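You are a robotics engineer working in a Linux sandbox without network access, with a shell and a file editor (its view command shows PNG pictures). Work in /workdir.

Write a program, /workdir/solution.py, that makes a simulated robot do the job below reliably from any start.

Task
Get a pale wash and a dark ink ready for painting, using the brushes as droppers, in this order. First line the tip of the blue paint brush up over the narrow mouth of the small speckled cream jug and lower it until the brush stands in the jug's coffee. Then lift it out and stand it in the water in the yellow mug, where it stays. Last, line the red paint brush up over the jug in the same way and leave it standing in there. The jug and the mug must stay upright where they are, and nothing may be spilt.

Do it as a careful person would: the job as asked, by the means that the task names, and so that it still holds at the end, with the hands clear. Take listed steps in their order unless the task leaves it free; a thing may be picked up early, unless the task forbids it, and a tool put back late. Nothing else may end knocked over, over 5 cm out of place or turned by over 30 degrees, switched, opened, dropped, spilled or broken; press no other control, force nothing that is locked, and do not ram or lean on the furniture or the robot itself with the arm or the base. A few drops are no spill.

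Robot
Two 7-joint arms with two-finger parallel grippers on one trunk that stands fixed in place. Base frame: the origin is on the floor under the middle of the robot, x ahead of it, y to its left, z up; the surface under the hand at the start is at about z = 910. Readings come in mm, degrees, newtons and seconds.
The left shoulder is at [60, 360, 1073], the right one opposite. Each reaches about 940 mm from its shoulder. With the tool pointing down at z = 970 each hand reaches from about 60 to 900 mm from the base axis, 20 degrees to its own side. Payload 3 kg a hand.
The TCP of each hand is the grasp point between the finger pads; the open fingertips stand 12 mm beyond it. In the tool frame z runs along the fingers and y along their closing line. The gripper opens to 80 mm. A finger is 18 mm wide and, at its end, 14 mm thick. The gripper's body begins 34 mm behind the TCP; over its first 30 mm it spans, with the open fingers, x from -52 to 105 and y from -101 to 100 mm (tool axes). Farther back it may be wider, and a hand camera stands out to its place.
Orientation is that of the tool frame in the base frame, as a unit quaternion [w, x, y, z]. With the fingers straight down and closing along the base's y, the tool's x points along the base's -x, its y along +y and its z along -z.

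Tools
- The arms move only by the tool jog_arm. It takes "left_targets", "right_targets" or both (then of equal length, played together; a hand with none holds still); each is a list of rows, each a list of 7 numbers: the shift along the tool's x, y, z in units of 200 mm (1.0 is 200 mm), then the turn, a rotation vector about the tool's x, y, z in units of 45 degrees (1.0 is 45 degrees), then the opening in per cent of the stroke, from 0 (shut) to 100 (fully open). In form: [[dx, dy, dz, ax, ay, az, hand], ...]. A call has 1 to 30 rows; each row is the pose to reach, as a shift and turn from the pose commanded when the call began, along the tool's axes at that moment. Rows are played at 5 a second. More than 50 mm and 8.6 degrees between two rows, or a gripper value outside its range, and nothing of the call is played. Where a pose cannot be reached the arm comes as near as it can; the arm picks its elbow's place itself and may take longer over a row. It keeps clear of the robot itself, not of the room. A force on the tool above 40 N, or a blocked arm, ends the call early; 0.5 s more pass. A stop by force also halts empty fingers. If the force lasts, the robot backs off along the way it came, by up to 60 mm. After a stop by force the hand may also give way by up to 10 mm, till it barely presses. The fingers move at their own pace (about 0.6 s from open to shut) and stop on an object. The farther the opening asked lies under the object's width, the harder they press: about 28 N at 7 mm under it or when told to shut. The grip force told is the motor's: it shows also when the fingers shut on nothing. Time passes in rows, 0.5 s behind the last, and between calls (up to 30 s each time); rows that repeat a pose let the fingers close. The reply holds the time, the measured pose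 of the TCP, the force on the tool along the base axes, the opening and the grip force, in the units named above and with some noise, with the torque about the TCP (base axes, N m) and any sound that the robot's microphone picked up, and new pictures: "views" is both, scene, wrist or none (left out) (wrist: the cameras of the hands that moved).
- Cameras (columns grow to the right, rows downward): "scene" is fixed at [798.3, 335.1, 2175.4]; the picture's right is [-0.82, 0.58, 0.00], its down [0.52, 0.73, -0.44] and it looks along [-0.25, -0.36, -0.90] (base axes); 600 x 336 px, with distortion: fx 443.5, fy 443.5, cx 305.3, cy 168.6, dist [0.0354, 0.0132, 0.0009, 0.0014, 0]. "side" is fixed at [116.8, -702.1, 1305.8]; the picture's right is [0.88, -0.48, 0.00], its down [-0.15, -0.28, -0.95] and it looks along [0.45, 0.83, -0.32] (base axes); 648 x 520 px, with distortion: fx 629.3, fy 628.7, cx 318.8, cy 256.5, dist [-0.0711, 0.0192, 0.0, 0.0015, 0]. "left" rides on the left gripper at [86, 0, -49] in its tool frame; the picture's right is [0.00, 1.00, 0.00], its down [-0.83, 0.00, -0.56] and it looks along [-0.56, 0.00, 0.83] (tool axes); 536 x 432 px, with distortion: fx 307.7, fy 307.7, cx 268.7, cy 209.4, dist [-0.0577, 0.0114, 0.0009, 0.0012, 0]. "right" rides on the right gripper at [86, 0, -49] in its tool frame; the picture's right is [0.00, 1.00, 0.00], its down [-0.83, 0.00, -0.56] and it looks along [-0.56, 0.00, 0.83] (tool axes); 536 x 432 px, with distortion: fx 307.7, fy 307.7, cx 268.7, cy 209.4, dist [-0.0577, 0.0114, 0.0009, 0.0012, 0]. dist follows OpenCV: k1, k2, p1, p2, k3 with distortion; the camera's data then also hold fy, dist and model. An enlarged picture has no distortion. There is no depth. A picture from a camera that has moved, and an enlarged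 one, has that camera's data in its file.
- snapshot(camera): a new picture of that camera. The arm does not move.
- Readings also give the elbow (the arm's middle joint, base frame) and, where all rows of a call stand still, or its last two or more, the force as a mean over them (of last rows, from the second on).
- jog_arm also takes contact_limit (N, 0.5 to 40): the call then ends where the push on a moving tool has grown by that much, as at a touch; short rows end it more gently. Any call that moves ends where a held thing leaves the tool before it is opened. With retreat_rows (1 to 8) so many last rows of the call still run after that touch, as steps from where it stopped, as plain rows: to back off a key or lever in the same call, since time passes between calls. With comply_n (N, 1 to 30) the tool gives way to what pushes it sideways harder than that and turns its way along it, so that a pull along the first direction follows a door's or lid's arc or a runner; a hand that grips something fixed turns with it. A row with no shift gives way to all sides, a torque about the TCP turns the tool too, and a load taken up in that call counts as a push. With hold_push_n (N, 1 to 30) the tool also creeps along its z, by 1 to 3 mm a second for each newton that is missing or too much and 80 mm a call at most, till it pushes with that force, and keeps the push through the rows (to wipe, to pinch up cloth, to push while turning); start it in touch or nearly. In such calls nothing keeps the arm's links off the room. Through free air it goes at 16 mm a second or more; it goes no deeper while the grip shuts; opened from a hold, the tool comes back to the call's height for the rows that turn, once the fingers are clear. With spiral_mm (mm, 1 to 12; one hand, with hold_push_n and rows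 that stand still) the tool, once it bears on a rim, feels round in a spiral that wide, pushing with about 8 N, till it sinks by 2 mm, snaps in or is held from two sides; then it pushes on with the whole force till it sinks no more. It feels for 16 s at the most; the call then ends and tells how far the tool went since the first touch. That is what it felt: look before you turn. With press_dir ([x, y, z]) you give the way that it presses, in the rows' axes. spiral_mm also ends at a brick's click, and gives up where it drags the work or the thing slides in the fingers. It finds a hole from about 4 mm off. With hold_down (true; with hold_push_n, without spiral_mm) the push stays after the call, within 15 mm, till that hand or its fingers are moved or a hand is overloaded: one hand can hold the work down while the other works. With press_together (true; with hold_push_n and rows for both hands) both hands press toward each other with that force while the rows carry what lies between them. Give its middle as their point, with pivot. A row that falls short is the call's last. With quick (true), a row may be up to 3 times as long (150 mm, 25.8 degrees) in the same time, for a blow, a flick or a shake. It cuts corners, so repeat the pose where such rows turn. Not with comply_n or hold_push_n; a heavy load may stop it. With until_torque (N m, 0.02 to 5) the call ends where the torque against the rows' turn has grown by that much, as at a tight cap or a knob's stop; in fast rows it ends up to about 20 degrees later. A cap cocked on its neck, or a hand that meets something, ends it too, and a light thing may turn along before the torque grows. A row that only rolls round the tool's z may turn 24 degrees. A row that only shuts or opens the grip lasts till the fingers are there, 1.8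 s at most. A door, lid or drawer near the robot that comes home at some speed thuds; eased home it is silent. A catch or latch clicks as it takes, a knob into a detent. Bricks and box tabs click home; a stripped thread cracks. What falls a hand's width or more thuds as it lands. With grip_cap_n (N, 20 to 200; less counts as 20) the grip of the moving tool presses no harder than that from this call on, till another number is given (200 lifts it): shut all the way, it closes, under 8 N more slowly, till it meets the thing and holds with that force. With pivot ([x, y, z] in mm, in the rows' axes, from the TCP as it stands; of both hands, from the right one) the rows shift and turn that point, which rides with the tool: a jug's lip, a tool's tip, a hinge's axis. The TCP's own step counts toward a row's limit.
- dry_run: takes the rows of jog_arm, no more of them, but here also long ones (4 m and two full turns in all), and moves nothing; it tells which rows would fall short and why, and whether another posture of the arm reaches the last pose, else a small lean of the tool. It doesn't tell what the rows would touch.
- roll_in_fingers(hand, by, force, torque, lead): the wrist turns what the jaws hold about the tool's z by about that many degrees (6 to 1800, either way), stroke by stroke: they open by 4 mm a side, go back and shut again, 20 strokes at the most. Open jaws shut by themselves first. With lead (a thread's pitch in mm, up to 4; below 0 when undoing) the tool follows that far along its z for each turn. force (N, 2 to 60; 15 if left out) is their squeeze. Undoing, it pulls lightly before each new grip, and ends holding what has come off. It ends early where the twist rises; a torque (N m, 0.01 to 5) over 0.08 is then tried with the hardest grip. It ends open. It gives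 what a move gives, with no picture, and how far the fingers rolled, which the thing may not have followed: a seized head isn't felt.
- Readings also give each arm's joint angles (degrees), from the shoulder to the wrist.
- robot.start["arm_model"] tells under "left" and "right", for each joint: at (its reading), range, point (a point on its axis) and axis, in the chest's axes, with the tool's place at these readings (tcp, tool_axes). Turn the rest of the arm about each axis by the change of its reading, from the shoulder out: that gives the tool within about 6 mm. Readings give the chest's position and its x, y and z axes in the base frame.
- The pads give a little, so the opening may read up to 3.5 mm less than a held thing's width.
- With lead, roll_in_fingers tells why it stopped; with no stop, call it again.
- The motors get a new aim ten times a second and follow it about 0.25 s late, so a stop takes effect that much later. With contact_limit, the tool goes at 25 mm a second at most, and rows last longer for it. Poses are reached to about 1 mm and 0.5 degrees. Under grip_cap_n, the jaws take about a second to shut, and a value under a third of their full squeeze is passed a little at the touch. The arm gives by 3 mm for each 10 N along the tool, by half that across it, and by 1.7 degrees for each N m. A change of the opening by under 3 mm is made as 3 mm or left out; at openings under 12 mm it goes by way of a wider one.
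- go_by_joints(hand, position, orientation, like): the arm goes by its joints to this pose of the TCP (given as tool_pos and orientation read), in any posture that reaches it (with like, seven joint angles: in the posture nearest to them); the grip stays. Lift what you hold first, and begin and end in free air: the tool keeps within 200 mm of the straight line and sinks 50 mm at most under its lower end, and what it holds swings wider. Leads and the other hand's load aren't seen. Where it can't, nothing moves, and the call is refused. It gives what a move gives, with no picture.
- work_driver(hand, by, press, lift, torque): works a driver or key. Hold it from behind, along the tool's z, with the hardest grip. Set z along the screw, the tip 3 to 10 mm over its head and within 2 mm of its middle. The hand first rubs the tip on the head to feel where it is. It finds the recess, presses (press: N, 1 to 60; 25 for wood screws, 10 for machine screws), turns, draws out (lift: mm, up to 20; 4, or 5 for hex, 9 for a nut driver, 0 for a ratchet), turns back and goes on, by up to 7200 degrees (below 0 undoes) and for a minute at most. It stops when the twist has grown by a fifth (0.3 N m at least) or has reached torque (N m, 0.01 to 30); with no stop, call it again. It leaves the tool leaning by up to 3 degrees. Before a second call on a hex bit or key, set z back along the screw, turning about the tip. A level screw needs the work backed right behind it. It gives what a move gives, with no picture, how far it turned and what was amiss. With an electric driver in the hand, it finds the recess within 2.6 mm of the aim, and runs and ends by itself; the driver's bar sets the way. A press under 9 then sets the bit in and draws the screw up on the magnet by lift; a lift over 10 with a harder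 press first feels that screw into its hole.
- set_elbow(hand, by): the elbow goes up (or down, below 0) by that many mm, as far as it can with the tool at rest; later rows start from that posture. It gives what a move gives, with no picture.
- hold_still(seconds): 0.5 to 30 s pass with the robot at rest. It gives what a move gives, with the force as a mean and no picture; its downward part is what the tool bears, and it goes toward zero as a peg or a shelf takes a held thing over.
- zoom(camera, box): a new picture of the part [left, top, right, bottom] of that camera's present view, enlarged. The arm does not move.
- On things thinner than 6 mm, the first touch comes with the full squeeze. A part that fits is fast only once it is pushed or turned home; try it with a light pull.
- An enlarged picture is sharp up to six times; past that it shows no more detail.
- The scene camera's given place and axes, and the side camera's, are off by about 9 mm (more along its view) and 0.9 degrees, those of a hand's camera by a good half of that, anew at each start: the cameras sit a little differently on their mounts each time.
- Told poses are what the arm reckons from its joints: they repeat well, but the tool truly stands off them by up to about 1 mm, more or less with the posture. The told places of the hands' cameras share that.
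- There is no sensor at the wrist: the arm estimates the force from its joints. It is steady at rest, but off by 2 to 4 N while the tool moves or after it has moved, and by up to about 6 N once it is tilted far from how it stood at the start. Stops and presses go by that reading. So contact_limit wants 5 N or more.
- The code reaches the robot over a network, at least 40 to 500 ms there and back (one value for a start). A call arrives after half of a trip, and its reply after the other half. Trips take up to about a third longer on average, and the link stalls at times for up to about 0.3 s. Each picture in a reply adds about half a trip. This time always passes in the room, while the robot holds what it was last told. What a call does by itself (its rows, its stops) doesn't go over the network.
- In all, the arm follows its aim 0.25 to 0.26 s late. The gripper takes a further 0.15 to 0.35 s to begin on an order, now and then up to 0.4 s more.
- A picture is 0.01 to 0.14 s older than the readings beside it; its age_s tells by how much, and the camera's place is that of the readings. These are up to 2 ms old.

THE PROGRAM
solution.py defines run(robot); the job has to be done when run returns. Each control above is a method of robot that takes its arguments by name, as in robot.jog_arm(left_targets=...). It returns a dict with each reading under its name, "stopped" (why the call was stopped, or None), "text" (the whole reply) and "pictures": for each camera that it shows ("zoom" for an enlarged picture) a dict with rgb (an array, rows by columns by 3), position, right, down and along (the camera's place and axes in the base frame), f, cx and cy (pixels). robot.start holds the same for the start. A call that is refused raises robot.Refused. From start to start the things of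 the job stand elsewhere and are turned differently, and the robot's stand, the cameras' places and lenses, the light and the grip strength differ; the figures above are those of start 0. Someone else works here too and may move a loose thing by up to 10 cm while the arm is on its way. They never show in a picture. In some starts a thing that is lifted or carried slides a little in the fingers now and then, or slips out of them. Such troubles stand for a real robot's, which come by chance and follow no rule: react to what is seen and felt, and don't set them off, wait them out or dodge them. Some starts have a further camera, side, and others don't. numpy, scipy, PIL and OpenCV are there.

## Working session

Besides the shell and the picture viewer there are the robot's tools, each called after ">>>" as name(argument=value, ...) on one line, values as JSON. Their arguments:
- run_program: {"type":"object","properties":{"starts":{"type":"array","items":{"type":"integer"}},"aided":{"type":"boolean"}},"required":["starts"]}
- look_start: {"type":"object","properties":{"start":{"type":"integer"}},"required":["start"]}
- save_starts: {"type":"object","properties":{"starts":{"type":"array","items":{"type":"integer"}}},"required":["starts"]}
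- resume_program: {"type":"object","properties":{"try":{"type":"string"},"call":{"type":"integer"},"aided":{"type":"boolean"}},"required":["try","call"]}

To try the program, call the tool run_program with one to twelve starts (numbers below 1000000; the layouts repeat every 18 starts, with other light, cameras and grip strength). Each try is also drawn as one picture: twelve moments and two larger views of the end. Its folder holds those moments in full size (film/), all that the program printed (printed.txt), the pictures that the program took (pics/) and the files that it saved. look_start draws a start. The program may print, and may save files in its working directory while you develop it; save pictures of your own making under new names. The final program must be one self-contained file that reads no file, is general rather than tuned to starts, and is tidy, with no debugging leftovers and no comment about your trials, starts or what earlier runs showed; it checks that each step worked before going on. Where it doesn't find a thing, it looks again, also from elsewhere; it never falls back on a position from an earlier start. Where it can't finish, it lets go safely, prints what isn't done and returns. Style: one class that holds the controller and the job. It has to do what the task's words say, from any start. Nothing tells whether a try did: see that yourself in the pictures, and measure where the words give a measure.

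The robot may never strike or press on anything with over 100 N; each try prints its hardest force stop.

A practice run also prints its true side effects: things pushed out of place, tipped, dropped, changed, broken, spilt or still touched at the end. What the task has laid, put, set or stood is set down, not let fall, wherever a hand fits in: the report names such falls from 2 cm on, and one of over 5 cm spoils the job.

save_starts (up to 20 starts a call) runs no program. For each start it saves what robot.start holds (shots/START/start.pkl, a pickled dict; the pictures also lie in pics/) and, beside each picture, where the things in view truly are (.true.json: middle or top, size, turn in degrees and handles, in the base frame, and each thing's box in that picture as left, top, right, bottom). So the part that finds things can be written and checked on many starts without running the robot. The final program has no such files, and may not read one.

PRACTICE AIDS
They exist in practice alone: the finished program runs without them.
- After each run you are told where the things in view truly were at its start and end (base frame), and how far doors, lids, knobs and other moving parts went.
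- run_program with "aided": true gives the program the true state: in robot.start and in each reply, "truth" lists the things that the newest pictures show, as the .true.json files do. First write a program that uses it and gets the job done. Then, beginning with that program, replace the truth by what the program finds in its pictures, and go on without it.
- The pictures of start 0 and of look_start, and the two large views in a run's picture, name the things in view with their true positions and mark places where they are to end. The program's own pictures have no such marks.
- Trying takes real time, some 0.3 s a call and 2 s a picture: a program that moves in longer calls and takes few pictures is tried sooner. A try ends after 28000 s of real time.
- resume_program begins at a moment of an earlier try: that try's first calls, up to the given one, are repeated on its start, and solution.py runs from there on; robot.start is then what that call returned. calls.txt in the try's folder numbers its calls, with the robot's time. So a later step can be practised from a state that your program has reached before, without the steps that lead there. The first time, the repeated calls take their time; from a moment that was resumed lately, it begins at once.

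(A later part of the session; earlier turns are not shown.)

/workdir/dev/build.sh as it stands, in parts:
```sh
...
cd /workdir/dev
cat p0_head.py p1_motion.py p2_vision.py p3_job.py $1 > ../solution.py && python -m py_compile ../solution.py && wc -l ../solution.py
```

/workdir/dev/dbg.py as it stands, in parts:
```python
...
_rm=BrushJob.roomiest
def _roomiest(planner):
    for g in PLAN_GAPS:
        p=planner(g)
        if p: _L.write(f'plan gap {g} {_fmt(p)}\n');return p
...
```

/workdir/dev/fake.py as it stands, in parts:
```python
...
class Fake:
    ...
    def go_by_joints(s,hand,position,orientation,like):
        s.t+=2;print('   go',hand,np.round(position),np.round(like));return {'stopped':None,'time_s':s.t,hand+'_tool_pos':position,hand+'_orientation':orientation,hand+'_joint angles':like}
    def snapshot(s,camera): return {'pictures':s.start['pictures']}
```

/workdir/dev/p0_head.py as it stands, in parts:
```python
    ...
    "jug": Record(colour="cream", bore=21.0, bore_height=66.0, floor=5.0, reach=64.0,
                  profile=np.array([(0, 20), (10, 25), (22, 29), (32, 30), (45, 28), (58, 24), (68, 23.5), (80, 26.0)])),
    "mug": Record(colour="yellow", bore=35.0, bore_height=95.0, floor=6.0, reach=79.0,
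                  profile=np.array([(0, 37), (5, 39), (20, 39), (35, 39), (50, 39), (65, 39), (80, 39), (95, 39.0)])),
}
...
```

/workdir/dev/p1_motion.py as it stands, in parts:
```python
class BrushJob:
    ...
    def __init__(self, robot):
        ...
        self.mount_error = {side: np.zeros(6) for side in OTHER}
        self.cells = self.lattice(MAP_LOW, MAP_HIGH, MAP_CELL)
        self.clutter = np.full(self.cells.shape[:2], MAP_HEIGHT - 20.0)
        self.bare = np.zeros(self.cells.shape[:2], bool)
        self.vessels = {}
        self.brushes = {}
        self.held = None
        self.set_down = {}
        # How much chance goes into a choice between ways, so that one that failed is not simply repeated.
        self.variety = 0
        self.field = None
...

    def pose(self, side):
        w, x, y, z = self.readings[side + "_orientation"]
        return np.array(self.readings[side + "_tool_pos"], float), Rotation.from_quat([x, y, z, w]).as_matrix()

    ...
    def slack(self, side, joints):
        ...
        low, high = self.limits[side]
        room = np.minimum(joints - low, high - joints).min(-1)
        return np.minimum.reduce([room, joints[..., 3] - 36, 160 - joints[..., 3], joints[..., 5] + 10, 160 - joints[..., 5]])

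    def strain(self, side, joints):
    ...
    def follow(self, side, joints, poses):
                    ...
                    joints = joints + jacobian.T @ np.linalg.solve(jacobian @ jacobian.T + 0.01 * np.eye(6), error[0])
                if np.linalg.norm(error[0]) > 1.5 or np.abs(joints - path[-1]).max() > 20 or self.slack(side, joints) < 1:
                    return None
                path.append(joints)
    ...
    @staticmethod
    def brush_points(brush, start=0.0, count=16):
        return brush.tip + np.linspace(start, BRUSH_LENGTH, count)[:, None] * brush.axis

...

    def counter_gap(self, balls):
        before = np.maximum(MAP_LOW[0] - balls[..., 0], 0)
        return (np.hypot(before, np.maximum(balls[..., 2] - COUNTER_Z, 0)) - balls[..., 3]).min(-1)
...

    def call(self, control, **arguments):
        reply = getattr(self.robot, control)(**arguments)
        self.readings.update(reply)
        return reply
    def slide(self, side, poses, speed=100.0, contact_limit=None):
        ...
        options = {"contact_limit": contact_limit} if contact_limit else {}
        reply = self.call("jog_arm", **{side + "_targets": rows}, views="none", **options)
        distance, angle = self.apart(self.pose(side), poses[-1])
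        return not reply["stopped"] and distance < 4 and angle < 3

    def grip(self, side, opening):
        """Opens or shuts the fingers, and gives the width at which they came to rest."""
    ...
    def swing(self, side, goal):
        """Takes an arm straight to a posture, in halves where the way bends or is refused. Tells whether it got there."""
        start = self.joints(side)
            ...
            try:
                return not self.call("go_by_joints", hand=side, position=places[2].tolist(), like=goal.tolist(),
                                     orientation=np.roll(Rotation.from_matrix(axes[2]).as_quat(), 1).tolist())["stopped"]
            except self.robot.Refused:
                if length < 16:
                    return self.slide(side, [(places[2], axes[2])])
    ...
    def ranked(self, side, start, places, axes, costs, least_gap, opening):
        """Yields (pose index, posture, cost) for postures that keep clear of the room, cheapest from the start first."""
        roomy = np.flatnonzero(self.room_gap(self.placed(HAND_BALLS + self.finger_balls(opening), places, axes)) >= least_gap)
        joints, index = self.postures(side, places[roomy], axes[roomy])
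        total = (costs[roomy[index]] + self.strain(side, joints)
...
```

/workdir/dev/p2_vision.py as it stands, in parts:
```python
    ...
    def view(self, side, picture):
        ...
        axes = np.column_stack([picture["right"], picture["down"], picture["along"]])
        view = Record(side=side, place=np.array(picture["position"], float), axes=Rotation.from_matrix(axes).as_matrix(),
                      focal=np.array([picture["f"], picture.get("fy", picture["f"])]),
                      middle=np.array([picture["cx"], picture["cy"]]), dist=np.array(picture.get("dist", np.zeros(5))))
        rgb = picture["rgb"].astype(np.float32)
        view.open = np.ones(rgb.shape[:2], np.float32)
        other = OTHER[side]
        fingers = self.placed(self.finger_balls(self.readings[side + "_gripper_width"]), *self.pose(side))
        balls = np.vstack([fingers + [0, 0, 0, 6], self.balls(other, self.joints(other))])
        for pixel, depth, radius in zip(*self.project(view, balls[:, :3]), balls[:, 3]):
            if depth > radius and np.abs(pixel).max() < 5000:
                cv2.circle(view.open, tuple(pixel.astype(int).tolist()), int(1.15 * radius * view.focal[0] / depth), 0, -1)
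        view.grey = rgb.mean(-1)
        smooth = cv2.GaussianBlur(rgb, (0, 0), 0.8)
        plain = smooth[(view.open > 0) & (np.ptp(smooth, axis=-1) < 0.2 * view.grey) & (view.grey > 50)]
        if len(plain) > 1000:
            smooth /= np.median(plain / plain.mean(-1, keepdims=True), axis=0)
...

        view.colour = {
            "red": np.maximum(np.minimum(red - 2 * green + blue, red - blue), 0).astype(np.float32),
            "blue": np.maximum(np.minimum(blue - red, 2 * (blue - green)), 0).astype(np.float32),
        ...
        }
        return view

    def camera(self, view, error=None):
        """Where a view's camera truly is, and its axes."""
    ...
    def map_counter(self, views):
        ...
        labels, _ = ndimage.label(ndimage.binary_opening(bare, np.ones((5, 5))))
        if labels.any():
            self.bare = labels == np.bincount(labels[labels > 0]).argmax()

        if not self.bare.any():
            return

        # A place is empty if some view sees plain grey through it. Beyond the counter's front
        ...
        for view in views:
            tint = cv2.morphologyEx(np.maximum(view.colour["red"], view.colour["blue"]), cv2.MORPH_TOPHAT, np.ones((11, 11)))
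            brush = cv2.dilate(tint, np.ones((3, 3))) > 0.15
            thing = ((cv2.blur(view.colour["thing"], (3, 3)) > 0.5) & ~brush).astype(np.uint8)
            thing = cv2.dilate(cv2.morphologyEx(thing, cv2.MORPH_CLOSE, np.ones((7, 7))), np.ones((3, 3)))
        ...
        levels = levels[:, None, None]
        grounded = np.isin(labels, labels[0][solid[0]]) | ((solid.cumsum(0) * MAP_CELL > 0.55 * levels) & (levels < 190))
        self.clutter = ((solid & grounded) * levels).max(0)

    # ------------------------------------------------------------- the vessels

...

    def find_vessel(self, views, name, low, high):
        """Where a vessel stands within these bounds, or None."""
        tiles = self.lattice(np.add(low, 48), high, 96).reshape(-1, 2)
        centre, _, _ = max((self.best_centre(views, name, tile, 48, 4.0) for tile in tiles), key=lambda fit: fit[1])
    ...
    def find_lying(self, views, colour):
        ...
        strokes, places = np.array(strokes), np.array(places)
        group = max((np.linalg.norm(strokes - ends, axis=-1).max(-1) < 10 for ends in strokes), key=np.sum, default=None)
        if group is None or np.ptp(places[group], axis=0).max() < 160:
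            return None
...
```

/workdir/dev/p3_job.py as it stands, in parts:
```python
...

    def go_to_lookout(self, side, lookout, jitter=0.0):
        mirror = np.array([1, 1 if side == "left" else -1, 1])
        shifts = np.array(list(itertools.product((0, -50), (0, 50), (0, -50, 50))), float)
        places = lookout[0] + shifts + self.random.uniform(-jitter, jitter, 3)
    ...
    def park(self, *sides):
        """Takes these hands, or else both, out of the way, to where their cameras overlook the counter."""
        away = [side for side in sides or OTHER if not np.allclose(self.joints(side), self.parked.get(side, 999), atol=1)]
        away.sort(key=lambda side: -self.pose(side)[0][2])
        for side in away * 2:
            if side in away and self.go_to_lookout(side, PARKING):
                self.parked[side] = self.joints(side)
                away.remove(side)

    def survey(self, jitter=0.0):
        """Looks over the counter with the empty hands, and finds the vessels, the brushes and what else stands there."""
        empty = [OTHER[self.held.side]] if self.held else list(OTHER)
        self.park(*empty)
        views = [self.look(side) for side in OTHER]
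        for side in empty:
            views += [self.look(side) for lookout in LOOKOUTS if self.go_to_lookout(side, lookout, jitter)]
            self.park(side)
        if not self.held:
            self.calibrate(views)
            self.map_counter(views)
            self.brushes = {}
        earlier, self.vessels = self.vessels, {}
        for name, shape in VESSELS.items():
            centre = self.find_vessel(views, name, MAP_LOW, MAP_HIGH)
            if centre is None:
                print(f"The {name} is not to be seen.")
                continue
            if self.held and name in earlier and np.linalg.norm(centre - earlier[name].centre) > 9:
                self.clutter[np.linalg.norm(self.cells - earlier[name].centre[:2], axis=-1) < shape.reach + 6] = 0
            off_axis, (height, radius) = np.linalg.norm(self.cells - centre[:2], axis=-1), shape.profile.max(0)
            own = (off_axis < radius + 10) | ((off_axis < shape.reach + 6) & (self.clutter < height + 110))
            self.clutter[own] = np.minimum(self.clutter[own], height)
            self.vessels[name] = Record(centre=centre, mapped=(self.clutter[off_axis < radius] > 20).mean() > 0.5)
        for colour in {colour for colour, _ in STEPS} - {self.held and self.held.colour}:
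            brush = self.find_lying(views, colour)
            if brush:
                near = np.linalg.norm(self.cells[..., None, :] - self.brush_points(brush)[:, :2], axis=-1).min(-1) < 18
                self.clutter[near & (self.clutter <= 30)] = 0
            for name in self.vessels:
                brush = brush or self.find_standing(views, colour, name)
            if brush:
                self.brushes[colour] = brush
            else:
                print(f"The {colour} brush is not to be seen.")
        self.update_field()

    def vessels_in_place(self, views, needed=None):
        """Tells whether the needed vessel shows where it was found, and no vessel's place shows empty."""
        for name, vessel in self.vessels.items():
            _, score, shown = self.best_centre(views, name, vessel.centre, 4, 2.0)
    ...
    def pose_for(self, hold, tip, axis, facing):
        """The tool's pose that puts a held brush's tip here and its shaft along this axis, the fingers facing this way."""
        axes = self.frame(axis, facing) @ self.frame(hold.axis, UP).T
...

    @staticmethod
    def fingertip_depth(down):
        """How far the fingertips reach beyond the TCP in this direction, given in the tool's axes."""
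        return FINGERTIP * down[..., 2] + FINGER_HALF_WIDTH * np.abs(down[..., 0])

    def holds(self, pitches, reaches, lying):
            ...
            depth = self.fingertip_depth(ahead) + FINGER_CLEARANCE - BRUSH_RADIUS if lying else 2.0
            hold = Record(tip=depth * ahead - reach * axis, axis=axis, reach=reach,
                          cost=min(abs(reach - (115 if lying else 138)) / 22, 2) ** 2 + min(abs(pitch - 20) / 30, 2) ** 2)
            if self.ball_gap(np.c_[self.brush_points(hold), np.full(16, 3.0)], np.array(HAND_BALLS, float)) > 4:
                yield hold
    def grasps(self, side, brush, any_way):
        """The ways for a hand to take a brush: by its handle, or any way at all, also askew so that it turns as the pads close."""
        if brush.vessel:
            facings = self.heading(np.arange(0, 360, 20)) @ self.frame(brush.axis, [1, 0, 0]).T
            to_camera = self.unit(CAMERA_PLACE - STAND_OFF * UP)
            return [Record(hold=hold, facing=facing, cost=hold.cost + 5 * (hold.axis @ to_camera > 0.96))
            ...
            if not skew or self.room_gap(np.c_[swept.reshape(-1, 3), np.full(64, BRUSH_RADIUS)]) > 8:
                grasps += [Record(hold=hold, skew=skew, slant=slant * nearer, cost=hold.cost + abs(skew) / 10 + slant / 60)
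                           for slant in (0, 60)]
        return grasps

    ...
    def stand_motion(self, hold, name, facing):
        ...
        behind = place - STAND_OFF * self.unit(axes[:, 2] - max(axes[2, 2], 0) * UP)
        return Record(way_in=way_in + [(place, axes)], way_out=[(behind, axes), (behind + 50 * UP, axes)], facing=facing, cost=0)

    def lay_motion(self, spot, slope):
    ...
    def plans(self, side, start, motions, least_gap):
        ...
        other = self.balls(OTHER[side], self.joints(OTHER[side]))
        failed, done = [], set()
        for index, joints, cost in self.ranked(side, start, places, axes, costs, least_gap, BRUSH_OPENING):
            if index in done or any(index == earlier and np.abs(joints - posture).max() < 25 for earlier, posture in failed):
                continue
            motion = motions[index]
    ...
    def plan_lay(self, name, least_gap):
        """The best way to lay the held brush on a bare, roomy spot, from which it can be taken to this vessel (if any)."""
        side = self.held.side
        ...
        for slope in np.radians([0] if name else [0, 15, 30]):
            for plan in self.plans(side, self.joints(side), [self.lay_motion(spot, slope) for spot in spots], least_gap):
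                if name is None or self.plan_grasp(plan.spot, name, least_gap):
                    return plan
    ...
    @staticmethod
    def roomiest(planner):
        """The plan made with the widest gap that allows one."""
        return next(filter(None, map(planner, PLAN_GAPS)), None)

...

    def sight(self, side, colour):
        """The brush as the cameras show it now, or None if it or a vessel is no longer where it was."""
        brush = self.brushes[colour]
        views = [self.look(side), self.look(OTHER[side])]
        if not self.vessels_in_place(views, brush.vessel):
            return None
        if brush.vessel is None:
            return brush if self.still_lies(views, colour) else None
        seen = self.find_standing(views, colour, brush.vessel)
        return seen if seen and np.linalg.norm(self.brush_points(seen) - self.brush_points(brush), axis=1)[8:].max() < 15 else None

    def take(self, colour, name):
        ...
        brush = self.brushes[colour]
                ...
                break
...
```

```bash
cd /workdir/dev; python - <<'E'
def sub(f,a,b):
    s=open(f).read();assert s.count(a)==1,(f,a,s.count(a));open(f,'w').write(s.replace(a,b))
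H,M,V,J='p0_head.py','p1_motion.py','p2_vision.py','p3_job.py'
sub(H,'''                  profile=np.array([(0, 20), (10, 25), (22, 29), (32, 30), (45, 28), (58, 24), (68, 23.5), (80, 26.0)])),''',
'''                  profile=np.array([(0, 20), (10, 25), (22, 29), (32, 30), (45, 28), (58, 24), (68, 23.5), (80, 26)])),''')
sub(H,'''profile=np.array([(0, 37), (5, 39), (20, 39), (35, 39), (50, 39), (65, 39), (80, 39), (95, 39.0)])),''','''profile=np.array([(0.0, 37.0), (5.0, 39.0), (95.0, 39.0)])),''')
sub(M,'''        room = np.minimum(joints - low, high - joints).min(-1)
        return np.minimum.reduce([room, joints[..., 3] - 36, 160 - joints[..., 3], joints[..., 5] + 10, 160 - joints[..., 5]])
''','''        elbow, wrist = joints[..., 3], joints[..., 5]
        room = np.minimum(joints - low, high - joints).min(-1)
        return np.minimum.reduce([room, elbow - 36, 160 - elbow, wrist + 10, 160 - wrist])
''')
sub(M,'''                if np.linalg.norm(error[0]) > 1.5 or np.abs(joints - path[-1]).max() > 20 or self.slack(side, joints) < 1:
''','''                jump = np.abs(joints - path[-1]).max()
                if np.linalg.norm(error[0]) > 1.5 or jump > 20 or self.slack(side, joints) < 1:
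''')
sub(M,'''        """Takes an arm straight to a posture, in halves where the way bends or is refused. Tells whether it got there."""''',
'''        """Takes an arm to a posture, in halves where the way bends or is refused. Tells whether it got there."""''')
sub(M,'''            try:
                return not self.call("go_by_joints", hand=side, position=places[2].tolist(), like=goal.tolist(),
                                     orientation=np.roll(Rotation.from_matrix(axes[2]).as_quat(), 1).tolist())["stopped"]
''','''            orientation = np.roll(Rotation.from_matrix(axes[2]).as_quat(), 1)
            try:
                return not self.call("go_by_joints", hand=side, position=places[2].tolist(),
                                     orientation=orientation.tolist(), like=goal.tolist())["stopped"]
''')
sub(M,'''        """Yields (pose index, posture, cost) for postures that keep clear of the room, cheapest from the start first."""
        roomy = np.flatnonzero(self.room_gap(self.placed(HAND_BALLS + self.finger_balls(opening), places, axes)) >= least_gap)
''','''        """Yields (pose index, posture, cost) for the postures that keep clear of the room, the cheapest first."""
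        hands = self.placed(HAND_BALLS + self.finger_balls(opening), places, axes)
        roomy = np.flatnonzero(self.room_gap(hands) >= least_gap)
''')
sub(M,'''        reply = self.call("jog_arm", **{side + "_targets": rows}, views="none", **options)
''','''        try:
            reply = self.call("jog_arm", **{side + "_targets": rows}, views="none", **options)
        except self.robot.Refused:
            return False
''')
sub(M,'''    def call(self, control, **arguments):
''','''    def call(self, control, **arguments):
        """Uses one of the robot's controls and keeps its readings."""
''')
sub(M,'''    def pose(self, side):
''','''    def pose(self, side):
        """The tool's place and axes."""
''')
sub(M,'''    def counter_gap(self, balls):
        before =''','''    @staticmethod
    def counter_gap(balls):
        """The least gap between these balls and the counter."""
        before =''')
sub(M,'''    def brush_points(brush, start=0.0, count=16):
        return brush.tip + np.linspace(start, BRUSH_LENGTH, count)[:, None] * brush.axis''','''    def brush_points(brush, count=16):
        """Points along a brush, from its tip to its end."""
        return brush.tip + np.linspace(0, BRUSH_LENGTH, count)[:, None] * brush.axis''')
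sub(M,'''        self.vessels = {}
        self.brushes = {}
        self.held = None
        self.set_down = {}
''','''        self.vessels = {}
        # The brushes as last seen, the one in a hand (in the tool's frame), and the vessel that each was left in.
        self.brushes = {}
        self.held = None
        self.set_down = {}
''')
sub(M,'''        self.cells = self.lattice(MAP_LOW, MAP_HIGH, MAP_CELL)
''','''        # The map of the counter: its cells, the height of what stands on each, and which of them are bare.
        self.cells = self.lattice(MAP_LOW, MAP_HIGH, MAP_CELL)
''')
sub(V,'''        view = Record(side=side, place=np.array(picture["position"], float), axes=Rotation.from_matrix(axes).as_matrix(),
                      focal=np.array([picture["f"], picture.get("fy", picture["f"])]),
                      middle=np.array([picture["cx"], picture["cy"]]), dist=np.array(picture.get("dist", np.zeros(5))))
        rgb = picture["rgb"].astype(np.float32)
        view.open = np.ones(rgb.shape[:2], np.float32)
''','''        rgb = picture["rgb"].astype(np.float32)
        view = Record(side=side, place=np.array(picture["position"]), axes=Rotation.from_matrix(axes).as_matrix(),
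                      focal=np.array([picture["f"], picture.get("fy", picture["f"])]),
                      middle=np.array([picture["cx"], picture["cy"]]), dist=np.array(picture.get("dist", np.zeros(5))),
                      grey=rgb.mean(-1), open=np.ones(rgb.shape[:2], np.float32))
''')
sub(V,'''                cv2.circle(view.open, tuple(pixel.astype(int).tolist()), int(1.15 * radius * view.focal[0] / depth), 0, -1)
        view.grey = rgb.mean(-1)
        smooth = cv2.GaussianBlur(rgb, (0, 0), 0.8)
        plain = smooth[(view.open > 0) & (np.ptp(smooth, axis=-1) < 0.2 * view.grey) & (view.grey > 50)]
''','''                size = int(1.15 * radius * view.focal[0] / depth)
                cv2.circle(view.open, tuple(pixel.astype(int).tolist()), size, 0, -1)
        view.colour = self.colour_maps(rgb, view.open > 0)
        return view

    @staticmethod
    def colour_maps(rgb, free):
        """How much each pixel looks like each thing sought, once the picture's colour cast is taken out."""
        grey, smooth = rgb.mean(-1), cv2.GaussianBlur(rgb, (0, 0), 0.8)
        plain = smooth[free & (np.ptp(smooth, axis=-1) < 0.2 * grey) & (grey > 50)]
''')
sub(V,'''        view.colour = {
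''','''        return {
''')
sub(V,'''        }
        return view
''','''        }
''')
sub(V,'''        if labels.any():
            self.bare = labels == np.bincount(labels[labels > 0]).argmax()

        if not self.bare.any():
            return
''','''        if not labels.any():
            return
        self.bare = labels == np.bincount(labels[labels > 0]).argmax()
''')
sub(V,'''            tint = cv2.morphologyEx(np.maximum(view.colour["red"], view.colour["blue"]), cv2.MORPH_TOPHAT, np.ones((11, 11)))
            brush = cv2.dilate(tint, np.ones((3, 3))) > 0.15
''','''            tint = np.maximum(view.colour["red"], view.colour["blue"])
            brush = cv2.dilate(cv2.morphologyEx(tint, cv2.MORPH_TOPHAT, np.ones((11, 11))), np.ones((3, 3))) > 0.15
''')
sub(V,'''        grounded = np.isin(labels, labels[0][solid[0]]) | ((solid.cumsum(0) * MAP_CELL > 0.55 * levels) & (levels < 190))
        self.clutter = ((solid & grounded) * levels).max(0)
''','''        grounded = np.isin(labels, labels[0][solid[0]])
        bulky = (solid.cumsum(0) * MAP_CELL > 0.55 * levels) & (levels < 190)
        self.clutter = ((solid & (grounded | bulky)) * levels).max(0)
''')
sub(V,'''        group = max((np.linalg.norm(strokes - ends, axis=-1).max(-1) < 10 for ends in strokes), key=np.sum, default=None)
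''','''        groups = [np.linalg.norm(strokes - ends, axis=-1).max(-1) < 10 for ends in strokes]
        group = max(groups, key=np.sum, default=None)
''')
sub(J,'''    def go_to_lookout(self, side, lookout, jitter=0.0):
''','''    def go_to_lookout(self, side, lookout, jitter=0.0):
        """Takes a hand's camera to a lookout, or near it. Tells whether it got there."""
''')
sub(J,'''        away = [side for side in sides or OTHER if not np.allclose(self.joints(side), self.parked.get(side, 999), atol=1)]
        away.sort(key=lambda side: -self.pose(side)[0][2])
        for side in away * 2:
''','''        away = [side for side in sides or OTHER
                if side not in self.parked or not np.allclose(self.joints(side), self.parked[side], atol=1)]
        away.sort(key=lambda side: -self.pose(side)[0][2])
        # One arm may stand in the other's way, so each gets a second turn.
        for side in away * 2:
''')
s=open(J).read();a=s.index('    def survey(');b=s.index('    def vessels_in_place')
s=s[:a]+'''    def survey(self, jitter=0.0):
        """Looks over the counter with the empty hands, and finds the vessels, the brushes and what else is there."""
        empty = [OTHER[self.held.side]] if self.held else list(OTHER)
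        self.park(*empty)
        views = [self.look(side) for side in OTHER]
        for side in empty:
            views += [self.look(side) for lookout in LOOKOUTS if self.go_to_lookout(side, lookout, jitter)]
            self.park(side)
        if not self.held:
            self.calibrate(views)
            self.map_counter(views)
            self.brushes = {}
        self.map_vessels(views)
        self.map_brushes(views)
        self.update_field()

    def map_vessels(self, views):
        """Finds the vessels, and trims the map to their heights."""
        earlier, self.vessels = self.vessels, {}
        for name, shape in VESSELS.items():
            centre = self.find_vessel(views, name)
            if centre is None:
                print(f"The {name} is not to be seen.")
                continue
            if self.held and name in earlier and np.linalg.norm(centre - earlier[name].centre) > 9:
                self.clutter[np.linalg.norm(self.cells - earlier[name].centre[:2], axis=-1) < shape.reach + 6] = 0
            off_axis, (height, radius) = np.linalg.norm(self.cells - centre[:2], axis=-1), shape.profile.max(0)
            own = (off_axis < radius + 10) | ((off_axis < shape.reach + 6) & (self.clutter < height + 110))
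            self.clutter[own] = np.minimum(self.clutter[own], height)
            self.vessels[name] = Record(centre=centre, mapped=(self.clutter[off_axis < radius] > 20).mean() > 0.5)

    def map_brushes(self, views):
        """Finds the brushes that are not in a hand, and takes their traces off the map."""
        for colour in dict(STEPS):
            if self.held and self.held.colour == colour:
                continue
            brush = self.find_lying(views, colour)
            if brush:
                gaps = np.linalg.norm(self.cells[..., None, :] - self.brush_points(brush)[:, :2], axis=-1).min(-1)
                self.clutter[(gaps < 18) & (self.clutter <= 30)] = 0
            for name in self.vessels:
                brush = brush or self.find_standing(views, colour, name)
            if brush:
                self.brushes[colour] = brush
            else:
                print(f"The {colour} brush is not to be seen.")

'''+s[b:]
a=s.index('    def sight(');b=s.index('    def line_up(')
s=s[:a]+'''    def sight(self, side, colour):
        """The brush as the cameras show it now, or None if it or a vessel is no longer where it was."""
        brush = self.brushes[colour]
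        views = [self.look(side), self.look(OTHER[side])]
        if not self.vessels_in_place(views, brush.vessel):
            return None
        if brush.vessel is None:
            return brush if self.still_lies(views, colour) else None
        seen = self.find_standing(views, colour, brush.vessel)
        if seen and np.linalg.norm(self.brush_points(seen) - self.brush_points(brush), axis=1)[8:].max() < 15:
            return seen
        return None

    def reach_for(self, plan, colour):
        """Brings the open fingers round a brush, with a look before each stage. Gives the motion made, or None."""
        side = plan.side
        for stage in (1, 2):
            brush = self.sight(side, colour)
            motion = brush and self.grasp_motion(plan.grasp, brush)
            if motion is None:
                print(f"The {colour} brush or a vessel is not where it was.")
            elif self.slide(side, [motion.way_in[stage]], 25 if stage == 1 or brush.vessel else 10, contact_limit=8):
                continue
            else:
                print(f"The hand met something on its way to the {colour} brush.")
            self.slide(side, plan.way_in[stage - 1::-1])
            return None
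        # The same goal once more takes out what the arm fell short by.
        self.slide(side, motion.way_in[2:])
        return motion

    def take(self, colour, name):
        """Takes a brush up from the counter or out of a vessel. Tells whether it is in the hand."""
        brush = self.brushes[colour]
        self.update_field(without=colour)
        plan = self.roomiest(self.plan_grasp, brush, name) or self.roomiest(self.plan_grasp, brush, None)
        self.update_field()
        if plan is None:
            print(f"No hand can get at the {colour} brush.")
            return False
        side = plan.side
        self.grip(side, BRUSH_OPENING)
        if not self.travel(side, plan.postures[0]):
            return False
        if brush.vessel:
            self.watch(OTHER[side], brush.vessel, plan.postures)
        motion = self.reach_for(plan, colour)
        if motion is None:
            return False
        if not BRUSH_WIDTHS[0] < self.grip(side, 0) < BRUSH_WIDTHS[1]:
            print(f"The fingers missed the {colour} brush.")
            self.grip(side, BRUSH_OPENING)
            self.slide(side, plan.way_in[1::-1])
            return False
        self.held = Record(side=side, colour=colour, tip=plan.grasp.hold.tip, axis=plan.grasp.hold.axis)
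        self.set_down.pop(colour, None)
        del self.brushes[colour]
        self.update_field()
        if not self.slide(side, motion.way_out, speed=60):
            self.slide(side, motion.way_out[-1:], speed=60)
        return self.holding()

'''+s[b:]
open(J,'w').write(s)
sub(V,'''    def find_vessel(self, views, name, low, high):
        """Where a vessel stands within these bounds, or None."""
        tiles = self.lattice(np.add(low, 48), high, 96).reshape(-1, 2)''','''    def find_vessel(self, views, name):
        """Where on the counter a vessel stands, or None."""
        tiles = self.lattice(MAP_LOW + 48, MAP_HIGH, 96).reshape(-1, 2)''')
sub(J,'''    def roomiest(planner):
        """The plan made with the widest gap that allows one."""
        return next(filter(None, map(planner, PLAN_GAPS)), None)''','''    def roomiest(planner, *arguments):
        """The plan made with the widest gap that allows one."""
        return next(filter(None, (planner(*arguments, gap) for gap in PLAN_GAPS)), None)''')
sub(J,'''        plan = name and self.roomiest(lambda gap: self.plan_lay(name, gap)) or self.roomiest(lambda gap: self.plan_lay(None, gap))''',
'''        plan = (name and self.roomiest(self.plan_lay, name)) or self.roomiest(self.plan_lay, None)''')
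sub(J,'''        """The tool's pose that puts a held brush's tip here and its shaft along this axis, the fingers facing this way."""''',
'''        """The tool's pose that puts a held brush's tip here, along this axis, with the fingers facing this way."""''')
sub(J,'''            hold = Record(tip=depth * ahead - reach * axis, axis=axis, reach=reach,
                          cost=min(abs(reach - (115 if lying else 138)) / 22, 2) ** 2 + min(abs(pitch - 20) / 30, 2) ** 2)
''','''            cost = min(abs(reach - (115 if lying else 138)) / 22, 2) ** 2 + min(abs(pitch - 20) / 30, 2) ** 2
            hold = Record(tip=depth * ahead - reach * axis, axis=axis, reach=reach, cost=cost)
''')
sub(J,'''        """The ways for a hand to take a brush: by its handle, or any way at all, also askew so that it turns as the pads close."""
        if brush.vessel:
            facings = self.heading(np.arange(0, 360, 20)) @ self.frame(brush.axis, [1, 0, 0]).T
''','''        """The ways to take a brush: by its handle, or any way at all, also askew so that it turns as the pads close."""
        if brush.vessel:
            facings = self.heading(np.arange(0, 360, 20)) @ self.frame(brush.axis, [1, 0, 0]).T
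            # A brush that points at the hand's camera can't be measured by it.
''')
sub(J,'''                grasps += [Record(hold=hold, skew=skew, slant=slant * nearer, cost=hold.cost + abs(skew) / 10 + slant / 60)
                           for slant in (0, 60)]
''','''                cost = hold.cost + abs(skew) / 10
                grasps += [Record(hold=hold, skew=skew, slant=back * nearer, cost=cost + back / 60) for back in (0, 60)]
''')
sub(J,'''        return Record(way_in=way_in + [(place, axes)], way_out=[(behind, axes), (behind + 50 * UP, axes)], facing=facing, cost=0)
''','''        way_out = [(behind, axes), (behind + 50 * UP, axes)]
        return Record(way_in=way_in + [(place, axes)], way_out=way_out, facing=facing, cost=0)
''')
sub(J,'''        failed, done = [], set()
        for index, joints, cost in self.ranked(side, start, places, axes, costs, least_gap, BRUSH_OPENING):
            if index in done or any(index == earlier and np.abs(joints - posture).max() < 25 for earlier, posture in failed):
''','''        failed, done = [], set()
        for index, joints, cost in self.ranked(side, start, places, axes, costs, least_gap, BRUSH_OPENING):
            if index in done or any(np.abs(joints - posture).max() < 25 for k, posture in failed if k == index):
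''')
sub(J,'''        """The best way to lay the held brush on a bare, roomy spot, from which it can be taken to this vessel (if any)."""''',
'''        """The best way to lay the held brush on a roomy spot, from which it can be taken to this vessel (if any)."""''')
sub(J,'''            for plan in self.plans(side, self.joints(side), [self.lay_motion(spot, slope) for spot in spots], least_gap):
''','''            motions = [self.lay_motion(spot, slope) for spot in spots]
            for plan in self.plans(side, self.joints(side), motions, least_gap):
''')
sub(J,'''        """Takes the held brush to a vessel, so that the other hand can watch, and stands it there. Tells whether it stands."""''',
'''        """Stands the held brush in a vessel while the other hand watches. Tells whether it stands."""''')
sub(J,'''    def run(self):
''','''    def run(self):
        """Does the steps in their order, looks that the end state holds, and leaves the hands empty and clear."""
''')
sub('dbg.py','''def _roomiest(planner):
    for g in PLAN_GAPS:
        p=planner(g)''','''def _roomiest(planner,*a):
    for g in PLAN_GAPS:
        p=planner(*a,g)''')
E
./build.sh; awk 'length>120{print FILENAME":"FNR": "length}' p?_*.py; grep -n 'brush_points(.*start\|brush_points([a-z.]*, [0-9]' p?_*.py; grep -n 'profile' p?_*.py
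```

```text
1212 ../solution.py
p0_head.py:60:# A vessel: colour, outer profile (height, radius), free radius and height of the narrowest
p0_head.py:64:                  profile=np.array([(0, 20), (10, 25), (22, 29), (32, 30), (45, 28), (58, 24), (68, 23.5), (80, 26)])),
p0_head.py:66:                  profile=np.array([(0.0, 37.0), (5.0, 39.0), (95.0, 39.0)])),
p1_motion.py:211:            raise_post(vessel.centre, shape.profile[:, 1].max() if vessel.mapped else shape.reach, shape.profile[-1, 0])
p2_vision.py:159:        heights, radii = shape.profile.T
p2_vision.py:274:        heights = np.array([shape.floor, shape.profile[-1, 0], 150.0])
p2_vision.py:291:                if (np.linalg.norm(spots, axis=0) < [48, shape.profile[-1, 1] + 7, 130]).all():
p3_job.py:47:            off_axis, (height, radius) = np.linalg.norm(self.cells - centre[:2], axis=-1), shape.profile.max(0)
p3_job.py:162:        rim = shape.profile[-1, 0]
```

```bash
cd /workdir/dev; time (OMP_NUM_THREADS=1 python t_sv.py 0 '01[1345]*' & OMP_NUM_THREADS=1 python t_sv.py 1 '01[1345]*'; wait); python - <<'E'
import sys;sys.path.insert(0,'/workdir/dev')
from rl import *
O=pickle.load(open('/tmp/st0.pkl','rb'))+pickle.load(open('/tmp/st1.pkl','rb'))
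j=load('015_start49');errs=[]
for run,pics,c,T,st in O:
    it=iter(st);j.stroke=lambda *a,**k:next(it)[1]
    b=j.find_lying([Record(place=p) for p,_ in st],c)
    if b:
        mid=b.tip+92.5*b.axis;t=min(T,key=lambda t:np.linalg.norm(t['centre']-mid));d=t['centre']-mid
        errs.append((abs(d@b.axis),abs(np.cross(d,b.axis)[2]),np.degrees(np.arccos(min(1,j.heading(t['yaw'])@b.axis)))))
print(len(errs),np.percentile(errs,[50,95,100],axis=0))
print(list(j.plans('left',j.joints('left'),[],4)))
E
```

```text
013_start18 60 8 blue ('535.4 126.5 913.5', 'None') None
015_start43 12 8 blue None namespace(tip=array([603.5, -45.8, 913.5]), axis=array([-0.,  1.,  0.]), vessel=None)
015_start43 20 8 blue None namespace(tip=array([603.3, -45.8, 913.5]), axis=array([-0.,  1.,  0.]), vessel=None)
155 [[1.1 1.  0.4]
 [2.7 2.8 1.2]
 [4.1 3.7 1.5]]
[]
real	1m11.558s
user	2m7.244s
sys	0m1.989s
```

```bash
cd /workdir/dev; ./build.sh dbg.py
```

```text
1277 ../solution.py
```

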